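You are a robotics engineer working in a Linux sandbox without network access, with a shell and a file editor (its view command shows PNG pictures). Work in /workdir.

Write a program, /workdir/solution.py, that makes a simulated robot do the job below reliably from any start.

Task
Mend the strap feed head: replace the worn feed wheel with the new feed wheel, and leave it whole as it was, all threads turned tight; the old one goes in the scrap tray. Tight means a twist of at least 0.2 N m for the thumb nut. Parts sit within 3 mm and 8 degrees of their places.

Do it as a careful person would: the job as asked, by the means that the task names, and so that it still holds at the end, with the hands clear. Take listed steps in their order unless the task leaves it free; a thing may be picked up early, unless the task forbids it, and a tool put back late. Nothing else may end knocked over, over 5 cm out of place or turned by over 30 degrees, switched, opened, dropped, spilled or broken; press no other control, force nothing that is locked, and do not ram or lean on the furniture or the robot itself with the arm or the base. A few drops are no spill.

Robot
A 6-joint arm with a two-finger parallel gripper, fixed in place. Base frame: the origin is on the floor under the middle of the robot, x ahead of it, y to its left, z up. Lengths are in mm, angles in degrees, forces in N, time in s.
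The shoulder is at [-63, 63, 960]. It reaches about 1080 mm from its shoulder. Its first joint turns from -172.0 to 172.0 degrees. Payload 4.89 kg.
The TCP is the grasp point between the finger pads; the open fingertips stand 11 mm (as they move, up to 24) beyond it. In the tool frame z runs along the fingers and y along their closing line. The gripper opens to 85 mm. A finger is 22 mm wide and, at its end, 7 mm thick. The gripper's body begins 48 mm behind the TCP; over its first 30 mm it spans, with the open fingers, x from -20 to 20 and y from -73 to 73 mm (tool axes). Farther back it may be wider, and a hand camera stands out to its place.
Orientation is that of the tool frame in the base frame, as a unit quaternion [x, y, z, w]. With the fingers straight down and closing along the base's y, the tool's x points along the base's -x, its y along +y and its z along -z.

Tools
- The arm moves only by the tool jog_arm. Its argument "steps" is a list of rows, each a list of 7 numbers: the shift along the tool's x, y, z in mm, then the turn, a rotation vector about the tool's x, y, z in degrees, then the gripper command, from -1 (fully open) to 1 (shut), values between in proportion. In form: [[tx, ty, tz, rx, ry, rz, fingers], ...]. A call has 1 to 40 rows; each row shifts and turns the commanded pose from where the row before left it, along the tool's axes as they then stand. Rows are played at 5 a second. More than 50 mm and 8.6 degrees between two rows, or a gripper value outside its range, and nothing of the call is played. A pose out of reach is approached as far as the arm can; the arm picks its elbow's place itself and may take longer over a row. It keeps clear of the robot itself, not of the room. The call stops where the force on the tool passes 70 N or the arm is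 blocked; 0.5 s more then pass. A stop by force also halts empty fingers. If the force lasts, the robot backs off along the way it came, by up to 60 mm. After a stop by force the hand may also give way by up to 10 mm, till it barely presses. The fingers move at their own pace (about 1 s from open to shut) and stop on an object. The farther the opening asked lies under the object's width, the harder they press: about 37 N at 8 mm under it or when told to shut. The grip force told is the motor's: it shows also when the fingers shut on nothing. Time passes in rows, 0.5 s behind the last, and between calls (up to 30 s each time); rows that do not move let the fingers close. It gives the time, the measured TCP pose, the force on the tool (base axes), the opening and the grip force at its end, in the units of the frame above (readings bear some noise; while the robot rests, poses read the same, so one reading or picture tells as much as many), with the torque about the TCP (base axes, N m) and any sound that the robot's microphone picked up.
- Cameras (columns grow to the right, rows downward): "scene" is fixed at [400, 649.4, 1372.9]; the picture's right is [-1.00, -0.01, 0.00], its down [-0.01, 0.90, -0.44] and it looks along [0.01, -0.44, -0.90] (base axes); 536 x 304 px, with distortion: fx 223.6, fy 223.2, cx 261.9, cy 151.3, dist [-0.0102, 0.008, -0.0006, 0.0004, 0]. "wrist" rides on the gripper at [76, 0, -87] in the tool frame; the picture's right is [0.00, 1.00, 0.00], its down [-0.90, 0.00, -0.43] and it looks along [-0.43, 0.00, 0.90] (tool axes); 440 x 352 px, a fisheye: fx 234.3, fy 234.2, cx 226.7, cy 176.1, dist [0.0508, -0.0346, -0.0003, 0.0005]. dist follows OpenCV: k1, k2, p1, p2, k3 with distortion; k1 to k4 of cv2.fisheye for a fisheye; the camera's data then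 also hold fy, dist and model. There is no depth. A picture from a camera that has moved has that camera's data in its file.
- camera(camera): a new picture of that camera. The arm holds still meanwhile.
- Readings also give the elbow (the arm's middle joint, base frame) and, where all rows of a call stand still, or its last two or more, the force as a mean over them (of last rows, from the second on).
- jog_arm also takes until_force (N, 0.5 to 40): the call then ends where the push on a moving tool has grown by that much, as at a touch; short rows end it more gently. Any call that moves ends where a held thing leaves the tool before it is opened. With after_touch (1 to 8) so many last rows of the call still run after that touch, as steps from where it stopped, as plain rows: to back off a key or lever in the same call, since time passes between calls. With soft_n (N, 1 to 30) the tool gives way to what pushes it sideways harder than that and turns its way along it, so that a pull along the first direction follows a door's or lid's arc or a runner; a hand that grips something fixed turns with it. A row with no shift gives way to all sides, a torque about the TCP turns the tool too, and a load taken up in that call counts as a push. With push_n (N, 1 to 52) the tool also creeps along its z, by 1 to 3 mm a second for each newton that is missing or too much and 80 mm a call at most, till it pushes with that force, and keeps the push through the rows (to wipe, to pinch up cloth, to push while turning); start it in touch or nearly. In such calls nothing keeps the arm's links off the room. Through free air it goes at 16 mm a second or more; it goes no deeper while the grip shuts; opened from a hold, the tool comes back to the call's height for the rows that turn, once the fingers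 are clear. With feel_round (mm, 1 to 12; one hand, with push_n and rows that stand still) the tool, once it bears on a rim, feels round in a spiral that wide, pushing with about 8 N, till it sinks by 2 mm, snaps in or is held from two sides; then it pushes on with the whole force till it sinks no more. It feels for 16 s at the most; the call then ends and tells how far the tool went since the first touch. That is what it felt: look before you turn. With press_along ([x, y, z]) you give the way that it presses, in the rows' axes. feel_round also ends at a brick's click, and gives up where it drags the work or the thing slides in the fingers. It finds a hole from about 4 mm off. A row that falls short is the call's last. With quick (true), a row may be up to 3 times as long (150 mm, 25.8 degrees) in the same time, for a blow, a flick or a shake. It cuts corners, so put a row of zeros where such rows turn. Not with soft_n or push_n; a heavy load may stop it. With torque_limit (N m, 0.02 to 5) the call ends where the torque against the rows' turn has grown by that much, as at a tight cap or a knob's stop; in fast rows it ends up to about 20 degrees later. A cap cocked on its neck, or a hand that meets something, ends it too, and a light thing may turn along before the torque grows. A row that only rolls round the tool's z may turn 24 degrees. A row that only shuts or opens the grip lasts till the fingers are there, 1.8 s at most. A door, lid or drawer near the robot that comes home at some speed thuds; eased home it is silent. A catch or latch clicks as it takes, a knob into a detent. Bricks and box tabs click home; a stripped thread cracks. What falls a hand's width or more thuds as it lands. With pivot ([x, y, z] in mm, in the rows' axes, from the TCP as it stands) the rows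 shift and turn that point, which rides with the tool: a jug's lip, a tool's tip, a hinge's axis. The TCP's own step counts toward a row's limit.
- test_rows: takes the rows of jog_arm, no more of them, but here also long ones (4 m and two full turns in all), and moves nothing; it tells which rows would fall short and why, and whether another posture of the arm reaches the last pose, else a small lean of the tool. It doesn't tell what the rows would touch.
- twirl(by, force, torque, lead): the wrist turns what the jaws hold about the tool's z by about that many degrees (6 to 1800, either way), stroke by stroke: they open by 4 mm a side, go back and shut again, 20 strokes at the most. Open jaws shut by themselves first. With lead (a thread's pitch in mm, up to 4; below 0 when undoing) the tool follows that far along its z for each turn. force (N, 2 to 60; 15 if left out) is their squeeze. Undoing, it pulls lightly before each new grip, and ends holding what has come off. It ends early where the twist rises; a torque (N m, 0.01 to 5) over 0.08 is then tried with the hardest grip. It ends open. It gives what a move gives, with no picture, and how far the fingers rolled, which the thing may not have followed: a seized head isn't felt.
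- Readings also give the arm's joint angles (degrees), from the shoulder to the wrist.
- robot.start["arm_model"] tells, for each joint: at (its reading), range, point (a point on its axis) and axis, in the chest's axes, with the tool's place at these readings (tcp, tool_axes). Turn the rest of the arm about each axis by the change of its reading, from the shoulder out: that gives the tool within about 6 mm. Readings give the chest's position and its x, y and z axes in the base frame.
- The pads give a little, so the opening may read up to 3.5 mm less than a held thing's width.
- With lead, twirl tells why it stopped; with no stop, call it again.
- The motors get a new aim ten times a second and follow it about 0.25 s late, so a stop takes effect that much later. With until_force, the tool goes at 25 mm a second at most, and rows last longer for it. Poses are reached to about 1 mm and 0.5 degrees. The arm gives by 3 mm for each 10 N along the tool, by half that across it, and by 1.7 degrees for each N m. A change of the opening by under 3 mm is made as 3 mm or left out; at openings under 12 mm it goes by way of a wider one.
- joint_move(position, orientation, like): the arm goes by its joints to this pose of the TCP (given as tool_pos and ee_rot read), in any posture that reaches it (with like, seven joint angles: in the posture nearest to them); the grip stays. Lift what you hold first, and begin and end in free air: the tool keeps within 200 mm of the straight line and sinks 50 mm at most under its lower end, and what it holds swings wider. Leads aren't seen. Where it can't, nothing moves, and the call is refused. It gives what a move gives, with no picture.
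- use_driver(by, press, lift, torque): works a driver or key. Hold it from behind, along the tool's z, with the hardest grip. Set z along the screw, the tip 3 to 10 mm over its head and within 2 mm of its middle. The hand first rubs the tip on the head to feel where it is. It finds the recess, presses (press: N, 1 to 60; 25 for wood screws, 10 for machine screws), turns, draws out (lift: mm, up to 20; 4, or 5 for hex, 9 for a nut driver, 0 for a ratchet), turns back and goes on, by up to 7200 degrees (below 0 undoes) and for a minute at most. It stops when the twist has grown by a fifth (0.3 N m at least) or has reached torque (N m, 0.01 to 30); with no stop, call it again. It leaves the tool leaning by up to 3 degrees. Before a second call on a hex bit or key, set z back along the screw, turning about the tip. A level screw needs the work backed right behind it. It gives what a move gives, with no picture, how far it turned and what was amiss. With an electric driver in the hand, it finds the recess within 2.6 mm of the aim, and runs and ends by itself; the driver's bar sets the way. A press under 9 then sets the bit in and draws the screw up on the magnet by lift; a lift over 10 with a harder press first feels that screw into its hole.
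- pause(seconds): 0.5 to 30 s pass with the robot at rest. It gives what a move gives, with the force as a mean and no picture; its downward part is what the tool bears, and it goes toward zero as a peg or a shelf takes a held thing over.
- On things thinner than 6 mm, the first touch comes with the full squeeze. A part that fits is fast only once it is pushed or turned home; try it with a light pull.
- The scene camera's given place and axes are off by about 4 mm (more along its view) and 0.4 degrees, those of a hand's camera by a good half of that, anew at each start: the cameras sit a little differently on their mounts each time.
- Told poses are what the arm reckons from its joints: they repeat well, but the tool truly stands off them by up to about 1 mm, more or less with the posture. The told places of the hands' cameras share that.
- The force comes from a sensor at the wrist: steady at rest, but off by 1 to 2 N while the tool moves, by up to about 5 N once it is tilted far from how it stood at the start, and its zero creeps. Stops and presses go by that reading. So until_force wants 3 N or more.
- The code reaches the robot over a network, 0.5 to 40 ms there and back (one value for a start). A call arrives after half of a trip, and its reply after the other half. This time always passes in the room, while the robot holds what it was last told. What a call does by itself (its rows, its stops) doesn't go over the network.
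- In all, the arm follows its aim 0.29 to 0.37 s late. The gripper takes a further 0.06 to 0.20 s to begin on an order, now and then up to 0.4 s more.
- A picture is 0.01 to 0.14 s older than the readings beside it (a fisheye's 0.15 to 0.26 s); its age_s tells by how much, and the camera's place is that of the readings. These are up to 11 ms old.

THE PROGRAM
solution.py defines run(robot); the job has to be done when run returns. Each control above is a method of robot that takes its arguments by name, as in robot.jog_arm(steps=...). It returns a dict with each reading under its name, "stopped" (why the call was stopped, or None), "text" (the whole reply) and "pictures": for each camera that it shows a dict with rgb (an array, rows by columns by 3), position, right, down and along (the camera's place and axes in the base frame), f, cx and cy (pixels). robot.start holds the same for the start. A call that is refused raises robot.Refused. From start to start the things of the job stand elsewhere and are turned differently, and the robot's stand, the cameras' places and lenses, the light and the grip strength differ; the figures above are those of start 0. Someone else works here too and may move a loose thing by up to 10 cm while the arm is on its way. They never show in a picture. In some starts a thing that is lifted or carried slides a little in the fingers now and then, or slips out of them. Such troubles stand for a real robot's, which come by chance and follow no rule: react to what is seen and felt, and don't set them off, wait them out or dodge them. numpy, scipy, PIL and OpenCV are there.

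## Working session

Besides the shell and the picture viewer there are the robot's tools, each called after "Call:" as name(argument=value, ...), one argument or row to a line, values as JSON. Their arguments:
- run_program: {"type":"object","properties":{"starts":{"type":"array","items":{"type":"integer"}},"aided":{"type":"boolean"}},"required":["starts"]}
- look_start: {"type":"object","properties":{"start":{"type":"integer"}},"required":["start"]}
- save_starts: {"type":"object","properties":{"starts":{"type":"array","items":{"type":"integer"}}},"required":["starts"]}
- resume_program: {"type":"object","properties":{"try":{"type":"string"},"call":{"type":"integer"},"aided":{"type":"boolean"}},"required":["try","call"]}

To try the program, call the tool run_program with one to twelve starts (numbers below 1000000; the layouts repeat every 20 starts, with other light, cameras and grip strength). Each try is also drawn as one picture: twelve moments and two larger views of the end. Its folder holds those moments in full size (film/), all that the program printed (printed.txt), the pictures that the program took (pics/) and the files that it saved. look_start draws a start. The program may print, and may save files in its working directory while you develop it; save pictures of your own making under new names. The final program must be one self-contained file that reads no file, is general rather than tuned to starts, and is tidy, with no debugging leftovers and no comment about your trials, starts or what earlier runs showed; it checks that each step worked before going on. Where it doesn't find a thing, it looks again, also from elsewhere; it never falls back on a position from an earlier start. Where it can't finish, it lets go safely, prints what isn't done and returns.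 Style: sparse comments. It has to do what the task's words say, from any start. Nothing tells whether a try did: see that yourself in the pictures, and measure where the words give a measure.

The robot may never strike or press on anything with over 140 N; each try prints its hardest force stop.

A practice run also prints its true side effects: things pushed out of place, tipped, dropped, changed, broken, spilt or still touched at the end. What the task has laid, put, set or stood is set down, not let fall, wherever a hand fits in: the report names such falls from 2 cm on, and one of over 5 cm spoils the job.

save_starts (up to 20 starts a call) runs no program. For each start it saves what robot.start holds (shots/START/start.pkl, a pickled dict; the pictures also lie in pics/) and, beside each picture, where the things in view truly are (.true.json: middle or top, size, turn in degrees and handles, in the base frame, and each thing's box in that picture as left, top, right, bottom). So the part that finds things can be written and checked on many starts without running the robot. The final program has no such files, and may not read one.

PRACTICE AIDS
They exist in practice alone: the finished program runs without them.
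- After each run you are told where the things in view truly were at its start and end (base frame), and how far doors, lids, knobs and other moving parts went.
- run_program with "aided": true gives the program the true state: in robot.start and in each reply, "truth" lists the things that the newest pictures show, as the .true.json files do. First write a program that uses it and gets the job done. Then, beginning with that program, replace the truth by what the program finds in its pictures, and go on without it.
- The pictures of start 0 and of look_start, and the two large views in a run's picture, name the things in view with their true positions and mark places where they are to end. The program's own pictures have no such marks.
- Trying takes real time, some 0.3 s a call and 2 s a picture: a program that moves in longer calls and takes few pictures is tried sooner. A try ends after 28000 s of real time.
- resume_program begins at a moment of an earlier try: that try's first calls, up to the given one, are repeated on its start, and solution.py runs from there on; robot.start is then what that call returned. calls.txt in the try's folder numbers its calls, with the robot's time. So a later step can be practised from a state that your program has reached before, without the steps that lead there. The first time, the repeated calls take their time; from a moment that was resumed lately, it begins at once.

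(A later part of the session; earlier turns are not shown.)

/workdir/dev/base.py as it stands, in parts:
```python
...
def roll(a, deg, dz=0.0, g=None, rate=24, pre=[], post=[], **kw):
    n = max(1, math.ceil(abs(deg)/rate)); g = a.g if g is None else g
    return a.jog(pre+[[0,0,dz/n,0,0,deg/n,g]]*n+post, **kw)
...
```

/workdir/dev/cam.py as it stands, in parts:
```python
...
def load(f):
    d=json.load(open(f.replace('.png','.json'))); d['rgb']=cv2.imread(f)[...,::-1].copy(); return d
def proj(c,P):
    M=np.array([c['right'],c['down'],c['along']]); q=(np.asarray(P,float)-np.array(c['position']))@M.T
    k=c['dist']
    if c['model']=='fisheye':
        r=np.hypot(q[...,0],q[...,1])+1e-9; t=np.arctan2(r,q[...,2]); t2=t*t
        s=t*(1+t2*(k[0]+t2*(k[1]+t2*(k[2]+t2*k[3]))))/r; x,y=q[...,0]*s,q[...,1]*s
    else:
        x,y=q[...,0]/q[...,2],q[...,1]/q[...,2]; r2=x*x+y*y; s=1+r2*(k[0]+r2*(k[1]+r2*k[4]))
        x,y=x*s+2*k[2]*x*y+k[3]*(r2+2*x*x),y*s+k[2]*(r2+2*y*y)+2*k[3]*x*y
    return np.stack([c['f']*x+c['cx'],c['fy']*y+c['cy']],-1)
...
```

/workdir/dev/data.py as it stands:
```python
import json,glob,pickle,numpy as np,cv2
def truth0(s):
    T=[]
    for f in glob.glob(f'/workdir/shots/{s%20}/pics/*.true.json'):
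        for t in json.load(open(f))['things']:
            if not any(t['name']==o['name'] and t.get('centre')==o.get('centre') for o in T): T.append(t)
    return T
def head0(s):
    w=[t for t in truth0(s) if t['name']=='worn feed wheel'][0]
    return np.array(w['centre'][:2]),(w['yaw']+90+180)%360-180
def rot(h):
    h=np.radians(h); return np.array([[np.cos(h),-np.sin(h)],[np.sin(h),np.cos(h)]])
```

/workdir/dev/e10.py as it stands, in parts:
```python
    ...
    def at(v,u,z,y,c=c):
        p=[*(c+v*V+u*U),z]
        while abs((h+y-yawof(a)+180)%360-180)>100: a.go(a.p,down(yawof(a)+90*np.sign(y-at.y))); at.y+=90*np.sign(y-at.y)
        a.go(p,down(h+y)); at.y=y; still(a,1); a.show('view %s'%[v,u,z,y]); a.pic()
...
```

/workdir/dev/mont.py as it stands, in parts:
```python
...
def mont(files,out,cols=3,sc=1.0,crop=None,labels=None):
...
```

View /workdir/dev/a.png

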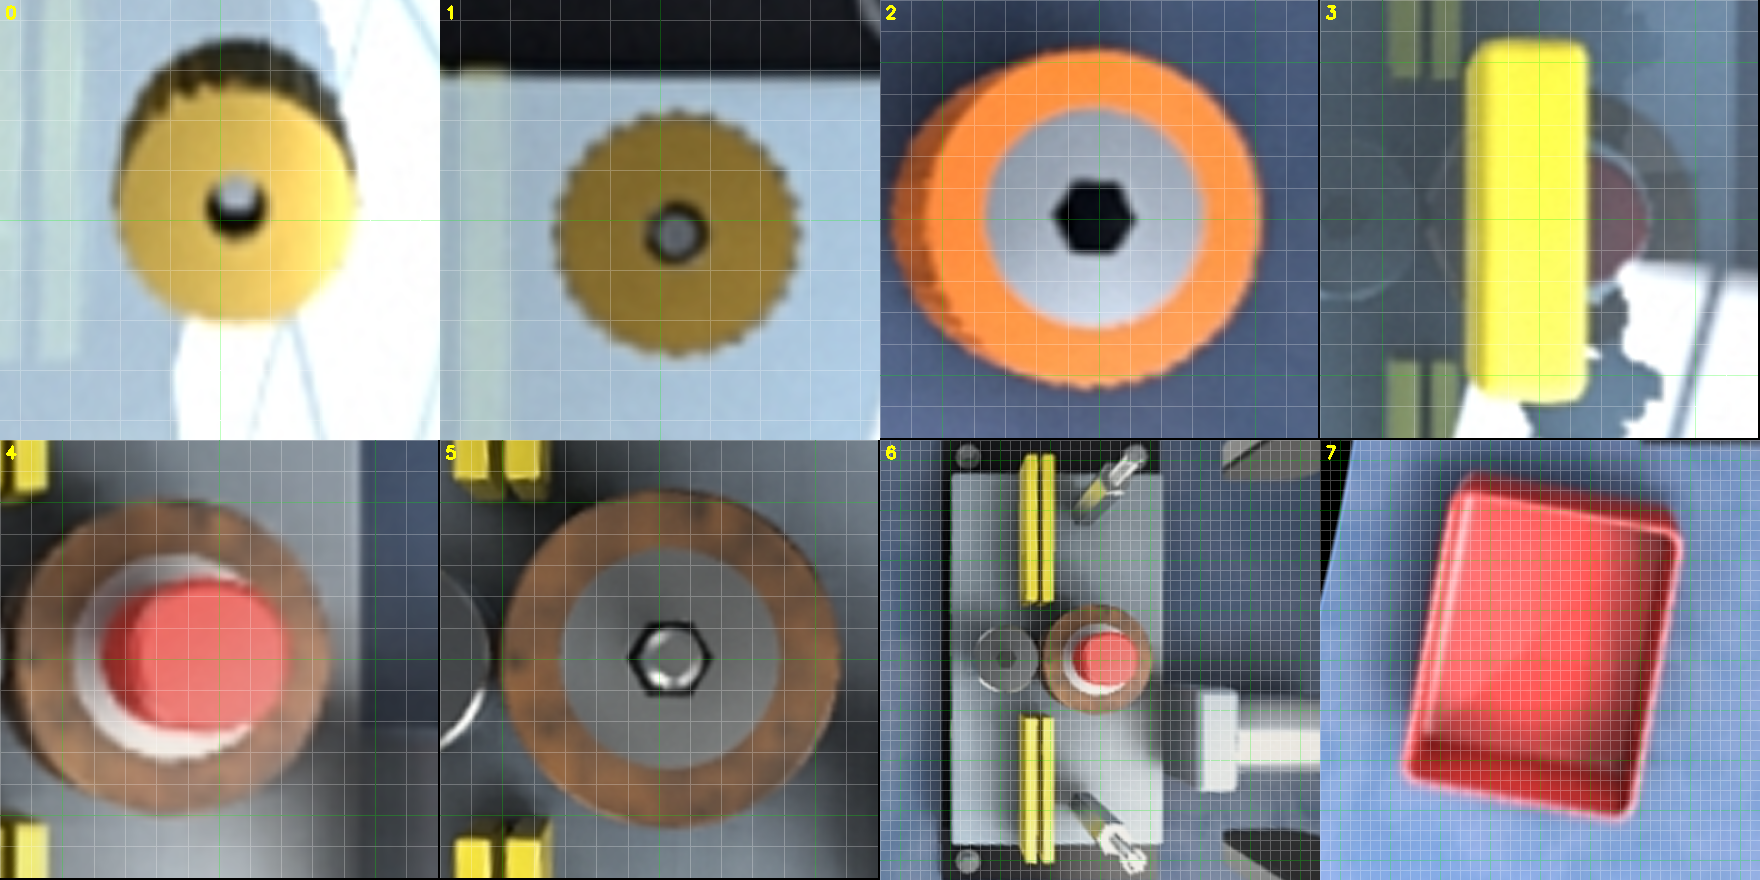

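```bash
cd /workdir; cat > dev/s1_vision.py <<'E'
"""Replace the worn feed wheel of the strap feed head.

A part's pose is (x, y, z, yaw) of the middle of its underside, in mm and degrees.
The head's frame has its origin on the shaft, x towards the motor and y along the two studs.
"""
import math
from dataclasses import dataclass

import cv2
import numpy as np
from scipy.optimize import least_squares
from scipy.spatial.transform import Rotation

TABLE = 740.0
TRAVEL = 880.0
SURVEY = 1080.0

WHEEL_SEAT = TABLE + 23.0
CAP_SEAT = TABLE + 43.0
GUARD_SEAT = TABLE + 64.0
NUT_SEAT = TABLE + 69.0
STUD_Y = 82.0
HANDLE_X = -14.0
THREAD_PITCH = 1.0
TIGHT = 0.29


class Trouble(Exception):
    """A step cannot be finished."""


class Slipped(Exception):
    """The held part has left the fingers."""


def wrap(angle, period=360.0):
    return (angle + period / 2) % period - period / 2


def turned(xy, yaw):
    c, s = math.cos(math.radians(yaw)), math.sin(math.radians(yaw))
    return np.asarray(xy, float) @ np.array([[c, s], [-s, c]])


def distance(a, b):
    return math.hypot(a[0] - b[0], a[1] - b[1])


# ---------------------------------------------------------------- shapes

def circle(radius, z, weight, at=(0.0, 0.0), foot=False, count=36):
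    """Edge samples (x, y, z, normal x, normal y, weight, foot); a foot shows only on the camera's side."""
    angles = np.linspace(0, 2 * np.pi, count, endpoint=False)
    return np.array([[at[0] + radius * c, at[1] + radius * s, z, c, s, weight / count, foot]
                     for c, s in zip(np.cos(angles), np.sin(angles))])


def polygon(corners, z, weight, foot=False, count=7):
    rows = []
    for a, b in zip(corners, np.roll(corners, -1, axis=0)):
        side = b - a
        normal = np.array([side[1], -side[0]]) / np.linalg.norm(side)
        rows += [[*(a + t * side), z, *normal, weight / count / len(corners), foot]
                 for t in np.linspace(0.18, 0.82, count)]
    return np.array(rows)


def rectangle(half_x, half_y):
    return np.array([[1, 1], [-1, 1], [-1, -1], [1, -1]]) * (half_x, half_y)


@dataclass(frozen=True, eq=False)
class Kind:
    half: tuple         # half length and width of the footprint
    height: float
    symmetry: float     # turn after which it looks the same, 0 if round
    hues: tuple
    patch: tuple        # coloured area: half length, half width, radius left out in the middle
    outline: np.ndarray
    width: float = 0.0  # between the pads
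    grip: float = 0.0   # height of the TCP over its underside when held
    shiny: bool = False


HEXAGON = np.array([turned((7.1, 0), 60 * k) for k in range(6)])
GUARD_HOLES = np.vstack([circle(4.0, 5, 0.5, (-HANDLE_X, side * STUD_Y), count=18) for side in (1, -1)])

NUT = Kind((13, 13), 16, 0, (26, 62), (12, 12, 4), width=26, grip=28.5, shiny=True,
           outline=np.vstack([circle(12.3, 16, 0.55), circle(3.2, 16, 0.25, count=18),
                              circle(12.3, 0, 0.4, foot=True)]))
CAP = Kind((13, 13), 16.5, 0, (-20, 12), (12, 12, 0), width=26, grip=26.0,
           outline=np.vstack([circle(12.6, 16, 0.7), circle(12.8, 0, 0.6, foot=True)]))
WHEEL = Kind((28, 28), 20, 60, (11, 36), (27, 27, 20), width=56, grip=24.0,
             outline=np.vstack([circle(27.4, 20, 0.3), circle(17.7, 20, 0.3), polygon(HEXAGON, 20, 0.35, count=5),
                                circle(27.4, 0, 0.1, foot=True)]))
GUARD = Kind((54, 100), 25, 180, (42, 72), (8, 27, 0), width=18, grip=32.0,
             outline=np.vstack([polygon(rectangle(9, 28), 23.5, 0.6), polygon(rectangle(9, 28), 5, 0.3, foot=True),
                                polygon(rectangle(54, 100), 5, 0.25)]))
TRAY = Kind((75, 60), 35, 180, (-20, 12), (70, 55, 30),
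            outline=np.vstack([polygon(rectangle(75, 60), 34, 0.8), polygon(rectangle(73, 58), 0, 0.4, foot=True)]))

# The closed head as seen from above: the guard with a thumb nut over each hole.
HEAD_OUTLINE = np.vstack([GUARD.outline] + [NUT.outline + (-HANDLE_X, side * STUD_Y, NUT_SEAT - GUARD_SEAT, 0, 0, 0, 0)
                                            for side in (1, -1)])
HEAD_OUTLINE[:, 5] /= 3


# ---------------------------------------------------------------- vision

class View:
    """A picture with its camera's position and axes (right, down, along)."""

    def __init__(self, picture, position=None, axes=None):
        self.picture = picture
        self.rgb = cv2.GaussianBlur(np.float32(picture['rgb']) / 255, (0, 0), 0.6)
        self.position = np.array(picture['position'] if position is None else position, float)
        self.axes = np.array([picture[k] for k in ('right', 'down', 'along')] if axes is None else axes, float)

    def corrected(self, error):
        """The view with the camera shifted (mm) and turned (degrees) along its own axes."""
        turn = Rotation.from_rotvec(np.radians(error[3:])).as_matrix()
        return View(self.picture, self.position + error[:3] @ self.axes, turn @ self.axes)

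    def relative_to(self, origin, rotation):
        matrix = rotation.as_matrix()
        return View(self.picture, (self.position - origin) @ matrix, self.axes @ matrix)

    def pixels(self, points):
        x, y, z = np.moveaxis((points - self.position) @ self.axes.T, -1, 0)
        k = self.picture['dist']
        radius = np.hypot(x, y) + 1e-9
        if self.picture['model'] == 'fisheye':
            t = np.arctan2(radius, z)
            scale = t * np.polyval([k[3], k[2], k[1], k[0], 1], t * t) / radius
        else:
            t = np.minimum(radius / np.maximum(z, 1e-6), 2.0)
            scale = t * np.polyval([k[4], k[1], k[0], 1], t * t) / radius
        return (np.float32(self.picture['f'] * scale * x + self.picture['cx']),
                np.float32(self.picture['fy'] * scale * y + self.picture['cy']))

    def colours(self, points):
        """Colours at a 2-D array of points, and which of these lie in the picture."""
        u, v = self.pixels(points)
        inside = (u >= 0) & (v >= 0) & (u <= self.rgb.shape[1] - 1) & (v <= self.rgb.shape[0] - 1)
        return cv2.remap(self.rgb, u, v, cv2.INTER_LINEAR), inside

    def pixel_size(self, point):
        return float(np.linalg.norm(self.position - point[:3]) / self.picture['f'])


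def level_grid(centre, half, step, z):
    ticks = np.arange(-half, half + step / 2, step)
    x, y = np.meshgrid(centre[0] + ticks, centre[1] + ticks)
    return np.dstack([x, y, np.full_like(x, z)])


def coloured(rgb, kind):
    hue, saturation, value = cv2.split(cv2.cvtColor(rgb, cv2.COLOR_RGB2HSV))
    hue = wrap(hue)
    mask = (hue > kind.hues[0]) & (hue < kind.hues[1]) & (saturation > 0.22) & (value > 0.1)
    if kind.shiny:
        mask |= (value > 0.8) & (rgb[..., 0] >= 0.97 * rgb[..., 2])
    return mask


def patch_filter(kind, yaw, step):
    """Positive over the kind's coloured area and negative in a band around it."""
    half_x, half_y, hole = kind.patch
    reach = step * math.ceil((math.hypot(half_x, half_y) + 16) / step)
    x, y = np.moveaxis(turned(level_grid((0, 0), reach, step, 0)[..., :2], -yaw), -1, 0)
    radius = np.hypot(x, y)
    beyond = radius - half_x if half_x == half_y else np.maximum(abs(x) - half_x, abs(y) - half_y)
    area, band = (beyond <= 0) & (radius >= hole), (beyond > 7) & (beyond < 15)
    return np.float32(area / area.sum() - band / band.sum())


def blobs(view, kind, centre, half, z, least=0.5):
    """Rough poses, best first, of things of the kind's colour and size standing at height z."""
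    step = max(2.0, min(kind.patch[:2]) / 10, half / 300)
    grid = level_grid(centre, half, step, z + 0.75 * kind.height)
    rgb, inside = view.colours(grid)
    mask = np.float32(coloured(rgb, kind) & inside)
    yaws = np.arange(0, 180, 12.0) if kind.symmetry == 180 else np.zeros(1)
    maps = np.array([cv2.filter2D(mask, -1, patch_filter(kind, yaw, step), borderType=cv2.BORDER_CONSTANT)
                     for yaw in yaws])
    score, found = maps.max(axis=0), []
    while score.max() > least and len(found) < 8:
        row, column = np.unravel_index(score.argmax(), score.shape)
        pose = np.array([*grid[row, column, :2], z, yaws[maps[:, row, column].argmax()]])
        found.append((pose, float(score[row, column])))
        score[np.linalg.norm(grid[..., :2] - pose[:2], axis=-1) < 1.6 * min(kind.patch[:2]) + step] = 0
    return found


def contrast(view, outline, poses):
    """How strongly the picture shows the outline's edges, for each of the poses."""
    yaw = np.radians(poses[:, 3:4])
    c, s = np.cos(yaw), np.sin(yaw)
    x, y, z, normal_x, normal_y, weight, foot = outline.T
    points = np.dstack([c * x - s * y, s * x + c * y, z + 0 * c]) + poses[:, None, :3]
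    normals = np.dstack([c * normal_x - s * normal_y, s * normal_x + c * normal_y, 0 * z * c])
    hidden = (foot > 0) & (((view.position - points) * normals).sum(axis=-1) < 0)
    across = normals * 1.2 * view.pixel_size(poses[0])
    (outer, outer_seen), (inner, inner_seen) = view.colours(points + across), view.colours(points - across)
    step = np.linalg.norm(outer - inner, axis=-1) * outer_seen * inner_seen * ~hidden
    return np.sqrt(step) @ weight


def fit(views, outline, pose, span):
    """The pose within +-span that fits the pictures best, and its score."""
    best, span = np.array(pose, float), np.array(span, float)
    pixel = min(view.pixel_size(best) for view in views)
    lever = np.hypot(outline[:, 0], outline[:, 1]).max()
    step = 1.6 * pixel * np.array([1, 1, 1.5, min(8.0, math.degrees(1 / lever) * 3)])
    for _ in range(4):
        ticks = [np.linspace(-s, s, 2 * min(12, math.ceil(s / d)) + 1) for s, d in zip(span, step)]
        poses = best + np.stack(np.meshgrid(*ticks), axis=-1).reshape(-1, 4)
        scores = np.mean([contrast(view, outline, poses) for view in views], axis=0)
        best = poses[scores.argmax()]
        span = np.array([t[1] - t[0] if len(t) > 1 else 0.0 for t in ticks])
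        step = np.maximum(span / 2, 1e-6)
    return best, float(scores.max())


def find_head(view, centre):
    """Pose of the guard on the closed head, or None."""
    fits = [fit([view], HEAD_OUTLINE, pose + (0, 0, 0, flip), (8, 10, 0, 9))
            for pose, _ in blobs(view, GUARD, centre, 450, GUARD_SEAT, 0.4)[:4] for flip in (0, 180)]
    for pose, _ in sorted(fits, key=lambda result: -result[1]):
        nuts = [[*(pose[:2] + turned((-HANDLE_X, side * STUD_Y), pose[3])), NUT_SEAT] for side in (1, -1)]
        if all(share(view, NUT, nut) > 0.4 for nut in nuts):
            return pose
    return None


def share(view, kind, pose):
    """How much of a round part's top has the colour of its kind."""
    ring = circle((kind.patch[0] + kind.patch[2]) / 2, kind.height, 1)[None, :, :3] + pose[:3]
    rgb, inside = view.colours(ring)
    return float((coloured(rgb, kind) & inside).mean())


def calibrate(sightings, guard):
    """Error of the wrist camera's mount and the guard's pose, from views of the two nuts."""
    def misses(values):
        turn = Rotation.from_rotvec(np.radians(values[3:6])).as_matrix()
        rows = [values[:3] / 2.5, values[3:6] / 0.25]
        for view, side, nut in sightings:
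            top = nut[:3] + (0, 0, NUT.height)
            ray = view.axes @ (top - view.position) @ turn @ view.axes
            origin = view.position + values[:3] @ view.axes
            seen = origin + ray * (top[2] - origin[2]) / ray[2]
            expected = values[6:8] + turned((-HANDLE_X, side * STUD_Y), values[8])
            rows.append((seen[:2] - expected) / (0.6 * view.pixel_size(top)))
        return np.concatenate(rows)

    result = least_squares(misses, [0, 0, 0, 0, 0, 0, guard[0], guard[1], guard[3]], loss='soft_l1')
    result = least_squares(misses, result.x, loss='cauchy')
    pose = np.array([*result.x[6:8], GUARD_SEAT, result.x[8]])
    return result.x[:6], pose, float(np.median(abs(result.fun[6:])))
E
cat > dev/t1.py <<'E'
import sys,time; sys.path.insert(0,'/workdir/dev')
from data import *; from cam import load
from s1_vision import *
np.set_printoptions(suppress=True,linewidth=200,precision=2)
print('hints')
for s in range(20):
    d=pickle.load(open(f'shots/{s}/start.pkl','rb')); c,h=head0(s)
    t=time.time()
    B=[(sc,n[0],round(distance(p,c))) for n,pic in d['pictures'].items() for p,sc in blobs(View(pic),GUARD,(0,0),1000,GUARD_SEAT,0.3)]
    print(s,[(round(a,2),b,c_) for a,b,c_ in sorted(B,reverse=True)[:6]],round(time.time()-t,1))
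for s in (0,2,7,9,12,13,14,19):
    c,h=head0(s); fs=sorted(glob.glob(f'runs/013_start{s}/pics/*wrist.png')); V=[View(load(f)) for f in fs]
    t=time.time(); g=find_head(V[1],c); g2=find_head(V[2],c); t1=time.time()-t
    tg=np.r_[c+turned((HANDLE_X,0),h),GUARD_SEAT,h]
    S=[]
    for v in V[3:13]:
        for side in (1,-1):
            p=np.r_[g[:2]+turned((-HANDLE_X,side*STUD_Y),g[3]),NUT_SEAT,0]
            u,w=v.pixels(p[:3]+(0,0,16))
            if 25<u<415 and 25<w<270:
                n,sc=fit([v],NUT.outline,p,(7,7,0,0)); S.append((v,side,n))
    e,g3,m=calibrate(S,g)
    print(s,g-tg,None if g2 is None else g2-tg,round(t1,1),len(S),'cal',e,g3-tg,round(m,2),round(time.time()-t,1))
E
python3 dev/t1.py
```

```text
hints
0 [(1.0, 'w', 117), (0.99, 's', 7), (0.98, 'w', 131), (0.86, 'w', 32), (0.71, 's', 337), (0.7, 'w', 123)] 1.0
1 [(1.0, 's', 14), (0.8, 'w', 19), (0.77, 's', 374), (0.74, 's', 19), (0.64, 'w', 25), (0.6, 's', 377)] 0.9
2 [(0.99, 's', 17), (0.97, 'w', 95), (0.82, 'w', 165), (0.73, 's', 24), (0.73, 's', 21), (0.7, 'w', 150)] 0.9
3 [(1.0, 'w', 351), (1.0, 'w', 19), (1.0, 's', 19), (0.88, 's', 330), (0.83, 'w', 336), (0.73, 'w', 23)] 0.6
4 [(1.0, 's', 16), (0.97, 'w', 34), (0.86, 's', 1003), (0.75, 's', 317), (0.74, 'w', 42), (0.73, 's', 25)] 0.7
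5 [(0.96, 's', 17), (0.91, 'w', 29), (0.9, 'w', 17), (0.8, 's', 26), (0.79, 's', 18), (0.74, 'w', 18)] 0.7
6 [(0.88, 's', 13), (0.84, 's', 26), (0.81, 'w', 28), (0.75, 'w', 366), (0.74, 's', 16), (0.63, 'w', 26)] 0.7
7 [(0.94, 'w', 20), (0.91, 'w', 310), (0.85, 'w', 345), (0.84, 'w', 315), (0.8, 's', 14), (0.79, 's', 14)] 0.6
8 [(0.93, 'w', 16), (0.88, 's', 26), (0.79, 's', 335), (0.76, 'w', 25), (0.75, 'w', 18), (0.65, 's', 84)] 0.7
9 [(1.0, 's', 23), (0.93, 'w', 16), (0.71, 's', 26), (0.66, 'w', 77), (0.64, 'w', 81), (0.63, 'w', 23)] 0.6
10 [(1.0, 's', 9), (0.85, 'w', 19), (0.73, 's', 19), (0.64, 's', 18), (0.58, 'w', 25), (0.56, 'w', 77)] 0.7
11 [(0.97, 's', 14), (0.9, 'w', 28), (0.89, 'w', 16), (0.83, 'w', 150), (0.81, 'w', 14), (0.75, 's', 19)] 0.7
12 [(1.0, 's', 7), (0.98, 'w', 33), (0.89, 'w', 377), (0.78, 'w', 390), (0.77, 's', 344), (0.71, 's', 14)] 0.7
13 [(0.99, 's', 12), (0.96, 'w', 13), (0.94, 's', 126), (0.94, 'w', 320), (0.78, 's', 1045), (0.77, 'w', 16)] 0.7
14 [(1.0, 's', 16), (0.8, 'w', 20), (0.75, 's', 17), (0.74, 's', 24), (0.65, 's', 1531), (0.64, 's', 1494)] 0.7
15 [(1.0, 's', 13), (0.92, 's', 333), (0.88, 'w', 19), (0.85, 'w', 25), (0.73, 'w', 155), (0.69, 'w', 40)] 0.7
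16 [(1.0, 's', 19), (0.91, 'w', 372), (0.86, 'w', 386), (0.84, 'w', 142), (0.84, 'w', 19), (0.83, 'w', 460)] 0.7
17 [(0.98, 'w', 27), (0.91, 's', 31), (0.9, 's', 26), (0.72, 'w', 35), (0.69, 'w', 24), (0.69, 's', 159)] 0.7
18 [(1.0, 's', 12), (0.97, 'w', 19), (0.9, 'w', 336), (0.84, 'w', 362), (0.81, 's', 335), (0.74, 'w', 25)] 0.7
19 [(0.88, 's', 11), (0.83, 'w', 91), (0.82, 's', 15), (0.82, 's', 1091), (0.72, 'w', 25), (0.71, 'w', 9)] 0.7
0 [-0.25 -0.31  0.   -0.38] [-1.   -0.94  0.   -0.56] 1.1 14 cal [-1.09  1.31 -3.07 -0.   -0.12 -0.02] [ 0.72 -1.11  0.   -0.12] 0.28 1.2
2 [ -1.1   -1.9    0.   360.38] [ -1.77  -1.15   0.   360.38] 1.1 14 cal [ 0.59 -0.66 -4.44 -0.16 -0.05 -0.17] [ -0.77   0.41   0.   360.03] 0.29 1.3
7 [ -6.1    1.79   0.   360.75] [ -6.1    2.54   0.   360.38] 1.4 14 cal [ 0.2   3.17 -0.28 -0.05 -0.14 -0.19] [ -0.82   0.81   0.   360.13] 0.19 1.5
9 [ -1.75   3.38   0.   360.  ] [ -1.67   3.5    0.   360.38] 1.1 14 cal [ 0.73  2.26 -1.04  0.43 -0.22 -0.06] [  0.47  -0.75   0.   359.99] 0.22 1.2
12 [-1.   -4.31  0.    0.38] [ -2.    -4.19   0.   360.38] 1.2 14 cal [ 0.94  1.38 -4.09 -0.1  -0.18 -0.08] [-0.89 -1.29  0.   -0.03] 0.29 1.3
13 [ -1.1   -2.84   0.   360.  ] [ -1.43  -3.77   0.   359.81] 1.4 14 cal [ 1.05 -1.81 -1.98 -0.05 -0.23 -0.04] [ -0.76  -0.03   0.   360.02] 0.47 1.5
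14 [ -1.1    1.16   0.   359.62] [ -2.77   1.16   0.   359.81] 1.4 14 cal [-1.77  1.71 -3.67 -0.08 -0.22 -0.05] [ -0.82  -0.7    0.   359.93] 0.33 1.5
19 [  0.4   -0.96   0.   360.38] [  0.9   -1.15   0.   360.38] 1.3 14 cal [-1.78 -1.99 -1.77 -0.01 -0.39 -0.29] [  0.06   0.55   0.   360.04] 0.36 1.4
```

```bash
cd /workdir; cat > dev/t2.py <<'E'
import sys,time; sys.path.insert(0,'/workdir/dev')
from data import *; from cam import load
import s1_vision as m
from s1_vision import *
np.set_printoptions(suppress=True,linewidth=200,precision=2)
def test(outline,verbose=False):
  RR={}; E=[]
  for s in (0,2,7,9,12,13,14,19):
    c,h=head0(s); fs=sorted(glob.glob(f'runs/013_start{s}/pics/*wrist.png')); V=[View(load(f)) for f in fs]
    g=np.r_[c+turned((HANDLE_X,0),h),GUARD_SEAT,h]; e=np.zeros(6)
    for it in range(2):
        S=[];K=[]
        for k,v0 in enumerate(V[3:13]):
            v=v0.corrected(e)
            for side in (1,-1):
                p=np.r_[g[:2]+turned((-HANDLE_X,side*STUD_Y),g[3]),NUT_SEAT,0]
                u,w=v.pixels(p[:3]+(0,0,16))
                if 25<u<415 and 25<w<270:
                    n,sc=fit([v],outline,p,(7,7,0,0) if it==0 else (2,2,0,0)); S.append((v,side,n)); K.append((k,side,int(u),int(w),sc,turned(n[:2]-p[:2],-math.degrees(math.atan2(v.axes[2][1],v.axes[2][0])))))
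        de,g,mm=calibrate(S,g); e=e+de
    for k,side,u,w,sc,r in K: RR.setdefault((k,side),[]).append([u,w,sc,*r])
    E.append([*e,mm])
  E=np.array(E); print('mean',E.mean(0),'sd',E.std(0))
  if verbose:
    print(E)
    for k,v in RR.items(): v=np.array(v); print(k,v.mean(0),v[:,3:].std(0))
test(NUT.outline,True)
for r,hr,fw in ((12.6,3.3,0.4),(12.6,3.3,0),(12.3,3.2,0),(12.8,3.3,0.4)):
    print(r,hr,fw); test(np.vstack([circle(r, 16, 0.55), circle(hr, 16, 0.25, count=18),circle(r, 0, fw, foot=True)]))
print('hole only'); test(circle(3.3,16,1))
E
python3 dev/t2.py
```

```text
mean [-0.28  0.61 -2.04 -0.08 -0.24 -0.11  0.33] sd [1.12 1.86 1.4  0.1  0.1  0.14 0.1 ]
[[-1.27  1.43 -2.38 -0.15 -0.19  0.12  0.24]
 [ 0.63 -1.35 -4.2  -0.07 -0.03 -0.19  0.21]
 [-0.09  2.49  0.15  0.1  -0.26 -0.22  0.32]
 [ 0.71  3.29 -0.16 -0.01 -0.2  -0.07  0.25]
 [ 0.59  1.33 -3.26 -0.22 -0.28 -0.26  0.27]
 [ 0.91 -1.56 -1.87 -0.17 -0.27 -0.05  0.47]
 [-1.95  1.26 -2.92 -0.12 -0.31  0.05  0.42]
 [-1.79 -1.98 -1.67 -0.03 -0.38 -0.29  0.44]]
(0, 1) [332.12 137.88   0.44   0.21   0.36] [0.12 0.44]
(0, -1) [118.5  138.38   0.57   0.07  -0.31] [0.2  0.33]
(1, 1) [225.38  62.25   0.46   0.17   0.07] [0.15 0.12]
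(1, -1) [225.75 251.88   0.46  -0.02  -0.01] [0.7  0.25]
(2, 1) [226.12 209.62   0.5   -0.01   0.03] [0.23 0.16]
(3, 1) [225.75 209.5    0.59   0.25  -0.11] [0.16 0.12]
(4, 1) [225.62 209.75   0.38   0.62   0.11] [0.34 0.05]
(5, 1) [225.38 251.88   0.38   0.76   0.02] [0.45 0.16]
(5, -1) [225.12  61.88   0.52   0.07   0.15] [0.29 0.16]
(6, -1) [225.88 209.5    0.44   0.6    0.24] [0.31 0.14]
(7, -1) [225.38 209.75   0.57   0.25   0.08] [0.22 0.12]
(8, -1) [225.75 210.     0.45   0.3    0.04] [0.38 0.22]
(9, 1) [326.5  173.25   0.44  -0.01   0.07] [0.27 0.43]
(9, -1) [124.88 173.88   0.6    0.02  -0.23] [0.17 0.18]
12.6 3.3 0.4
mean [-0.3   0.47 -2.48  0.03 -0.25 -0.12  0.31] sd [1.11 1.67 1.26 0.17 0.06 0.1  0.12]
12.6 3.3 0
mean [-0.27  0.29 -3.09  0.17 -0.24 -0.1   0.31] sd [1.17 1.85 1.37 0.13 0.07 0.11 0.06]
12.3 3.2 0
mean [-0.39  0.14 -2.68  0.14 -0.29 -0.15  0.32] sd [1.18 1.89 1.38 0.12 0.1  0.11 0.09]
12.8 3.3 0.4
mean [-0.26  0.66 -2.82  0.03 -0.23 -0.12  0.31] sd [1.22 1.69 1.32 0.15 0.09 0.11 0.07]
hole only
mean [-0.24  0.68 -2.36 -0.06 -0.21 -0.1   0.2 ] sd [1.15 1.78 1.42 0.12 0.06 0.12 0.05]
```

```bash
cd /workdir; cat > dev/t3.py <<'E'
import sys,time; sys.path.insert(0,'/workdir/dev')
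from data import *; from cam import load
from s1_vision import *
np.set_printoptions(suppress=True,linewidth=200,precision=2)
O=np.vstack([circle(12.6,16,0.3),circle(3.3,16,0.7,count=24)])
for s in (0,2,7,9,12,13,14,19):
    c,h=head0(s); fs=sorted(glob.glob(f'runs/013_start{s}/pics/*wrist.png')); V=[View(load(f)) for f in fs]
    g=np.r_[c+turned((HANDLE_X,0),h),GUARD_SEAT,h]; e=np.zeros(6)
    for it in range(2):
        S=[]
        for k,v0 in enumerate(V[3:13]):
            v=v0.corrected(e)
            for side in (1,-1):
                p=np.r_[g[:2]+turned((-HANDLE_X,side*STUD_Y),g[3]),NUT_SEAT,0]
                u,w=v.pixels(p[:3]+(0,0,16))
                if 25<u<415 and 25<w<270:
                    n,sc=fit([v],NUT.outline,p,(7,7,0,0)); n,sc=fit([v],O,n,(1,1,0,0)); S.append((v,side,n))
        de,g,mm=calibrate(S,g); e=e+de
    W=[t for t in truth0(s) if t['name']=='feed wheel'][0]; w0=np.r_[W['centre'][:2],740,W['yaw']+90]
    out=[]
    for v in V[13:15]:
        v=v.corrected(e); n,sc=fit([v],WHEEL.outline,w0,(5,5,0,30))
        rs=np.arange(16,20,0.05); r=rs[np.argmax([fit([v],circle(r,20,1),n,(1,1,0,0))[1] for r in rs])]
        out+= [*(n-w0)[[0,1,3]],sc,r]
    n,sc=fit([v.corrected(e) for v in V[13:15]],WHEEL.outline,n,(3,3,5,0))
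    v=S[6][0]; rs=np.arange(11,14,0.05); rn=rs[np.argmax([fit([v],circle(r,16,1),S[6][2],(.5,.5,0,0))[1] for r in rs])]
    print(s,e,round(mm,2),'wheel',np.array(out),'z',round(n[2],1),'rnut',round(rn,2))
E
python3 dev/t3.py
```

```text
0 [-1.42  1.5  -3.14 -0.09 -0.23  0.  ] 0.27 wheel [ 0.83 -0.63  0.    0.74 18.    0.62 -0.62 -0.94  0.73 17.95] z 741.0 rnut 12.8
2 [ 0.44 -1.19 -4.69 -0.05 -0.11 -0.22] 0.17 wheel [-1.25  1.04  2.5   0.68 17.75 -1.09  0.78  2.81  0.66 17.8 ] z 741.7 rnut 12.1
7 [ 0.01  2.43 -0.55  0.2  -0.22 -0.21] 0.18 wheel [-1.88  0.42  5.    0.71 17.8  -1.25  0.16  0.    0.73 18.  ] z 741.2 rnut 12.7
9 [ 0.84  3.15 -0.65  0.11 -0.18 -0.05] 0.24 wheel [ 0.21 -0.42 -2.5   0.62 17.95  0.   -0.78  1.88  0.61 18.05] z 741.7 rnut 12.75
12 [ 0.78  1.29 -3.57 -0.17 -0.23 -0.2 ] 0.26 wheel [-1.04 -1.67 -1.25  0.67 17.95 -0.94 -1.56  1.88  0.68 18.  ] z 740.8 rnut 12.75
13 [ 0.93 -1.51 -2.17 -0.15 -0.25  0.01] 0.28 wheel [-0.83  0.42  1.25  0.6  18.05 -0.47  0.16  1.88  0.65 18.05] z 741.5 rnut 12.85
14 [-2.08  1.05 -3.5   0.03 -0.35 -0.01] 0.3 wheel [-0.63 -1.04 -1.25  0.58 17.85 -0.94 -1.41 -1.88  0.56 18.  ] z 741.5 rnut 12.75
19 [-1.61 -1.55 -1.92 -0.12 -0.29 -0.26] 0.21 wheel [-0.62  0.62 -3.75  0.58 18.   -0.42  0.62  0.    0.59 17.95] z 741.9 rnut 12.7
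```

```bash
cd /workdir; cat > dev/t4.py <<'E'
import sys,time; sys.path.insert(0,'/workdir/dev')
from data import *; from cam import load; from mont import mont
from s1_vision import *
ims=[]
for s in (0,2,7,9,12,13,14,19):
    c,h=head0(s); fs=sorted(glob.glob(f'runs/013_start{s}/pics/*wrist.png')); V=[View(load(f)) for f in fs]
    g=level_grid((0,0),480,3,TABLE); g[...,:2]=turned(g[...,:2],h)+c
    rgb,ins=V[2].colours(g); rgb=cv2.GaussianBlur(rgb,(0,0),1)
    L=np.log(rgb+0.02); f=np.dstack([L[...,0]-L[...,1],L[...,2]-L[...,1],L[...,1]*0.25])
    sel=ins&(np.abs(turned(g[...,:2]-c,-h)-(-170,0))<(80,250)).all(-1); med=np.median(f[sel],0)
    d=np.linalg.norm(f-med,axis=-1)
    im=(rgb[...,::-1]*255).astype(np.uint8); ims.append(im.copy()); im[d>0.25]=(0,0,255); im[(d>0.18)&(d<=0.25)]=(0,200,255); ims.append(im); print(s,med)
mont(ims,'dev/a.png',4,1.2)
E
python3 dev/t4.py
```

```text
0 [-0.2   0.28 -0.15]
2 [-0.11  0.18 -0.21]
7 [-0.15  0.25 -0.23]
9 [-0.21  0.25 -0.22]
12 [-0.21  0.27 -0.16]
13 [-0.24  0.29 -0.23]
14 [-0.18  0.25 -0.27]
19 [-0.1   0.22 -0.24]
```

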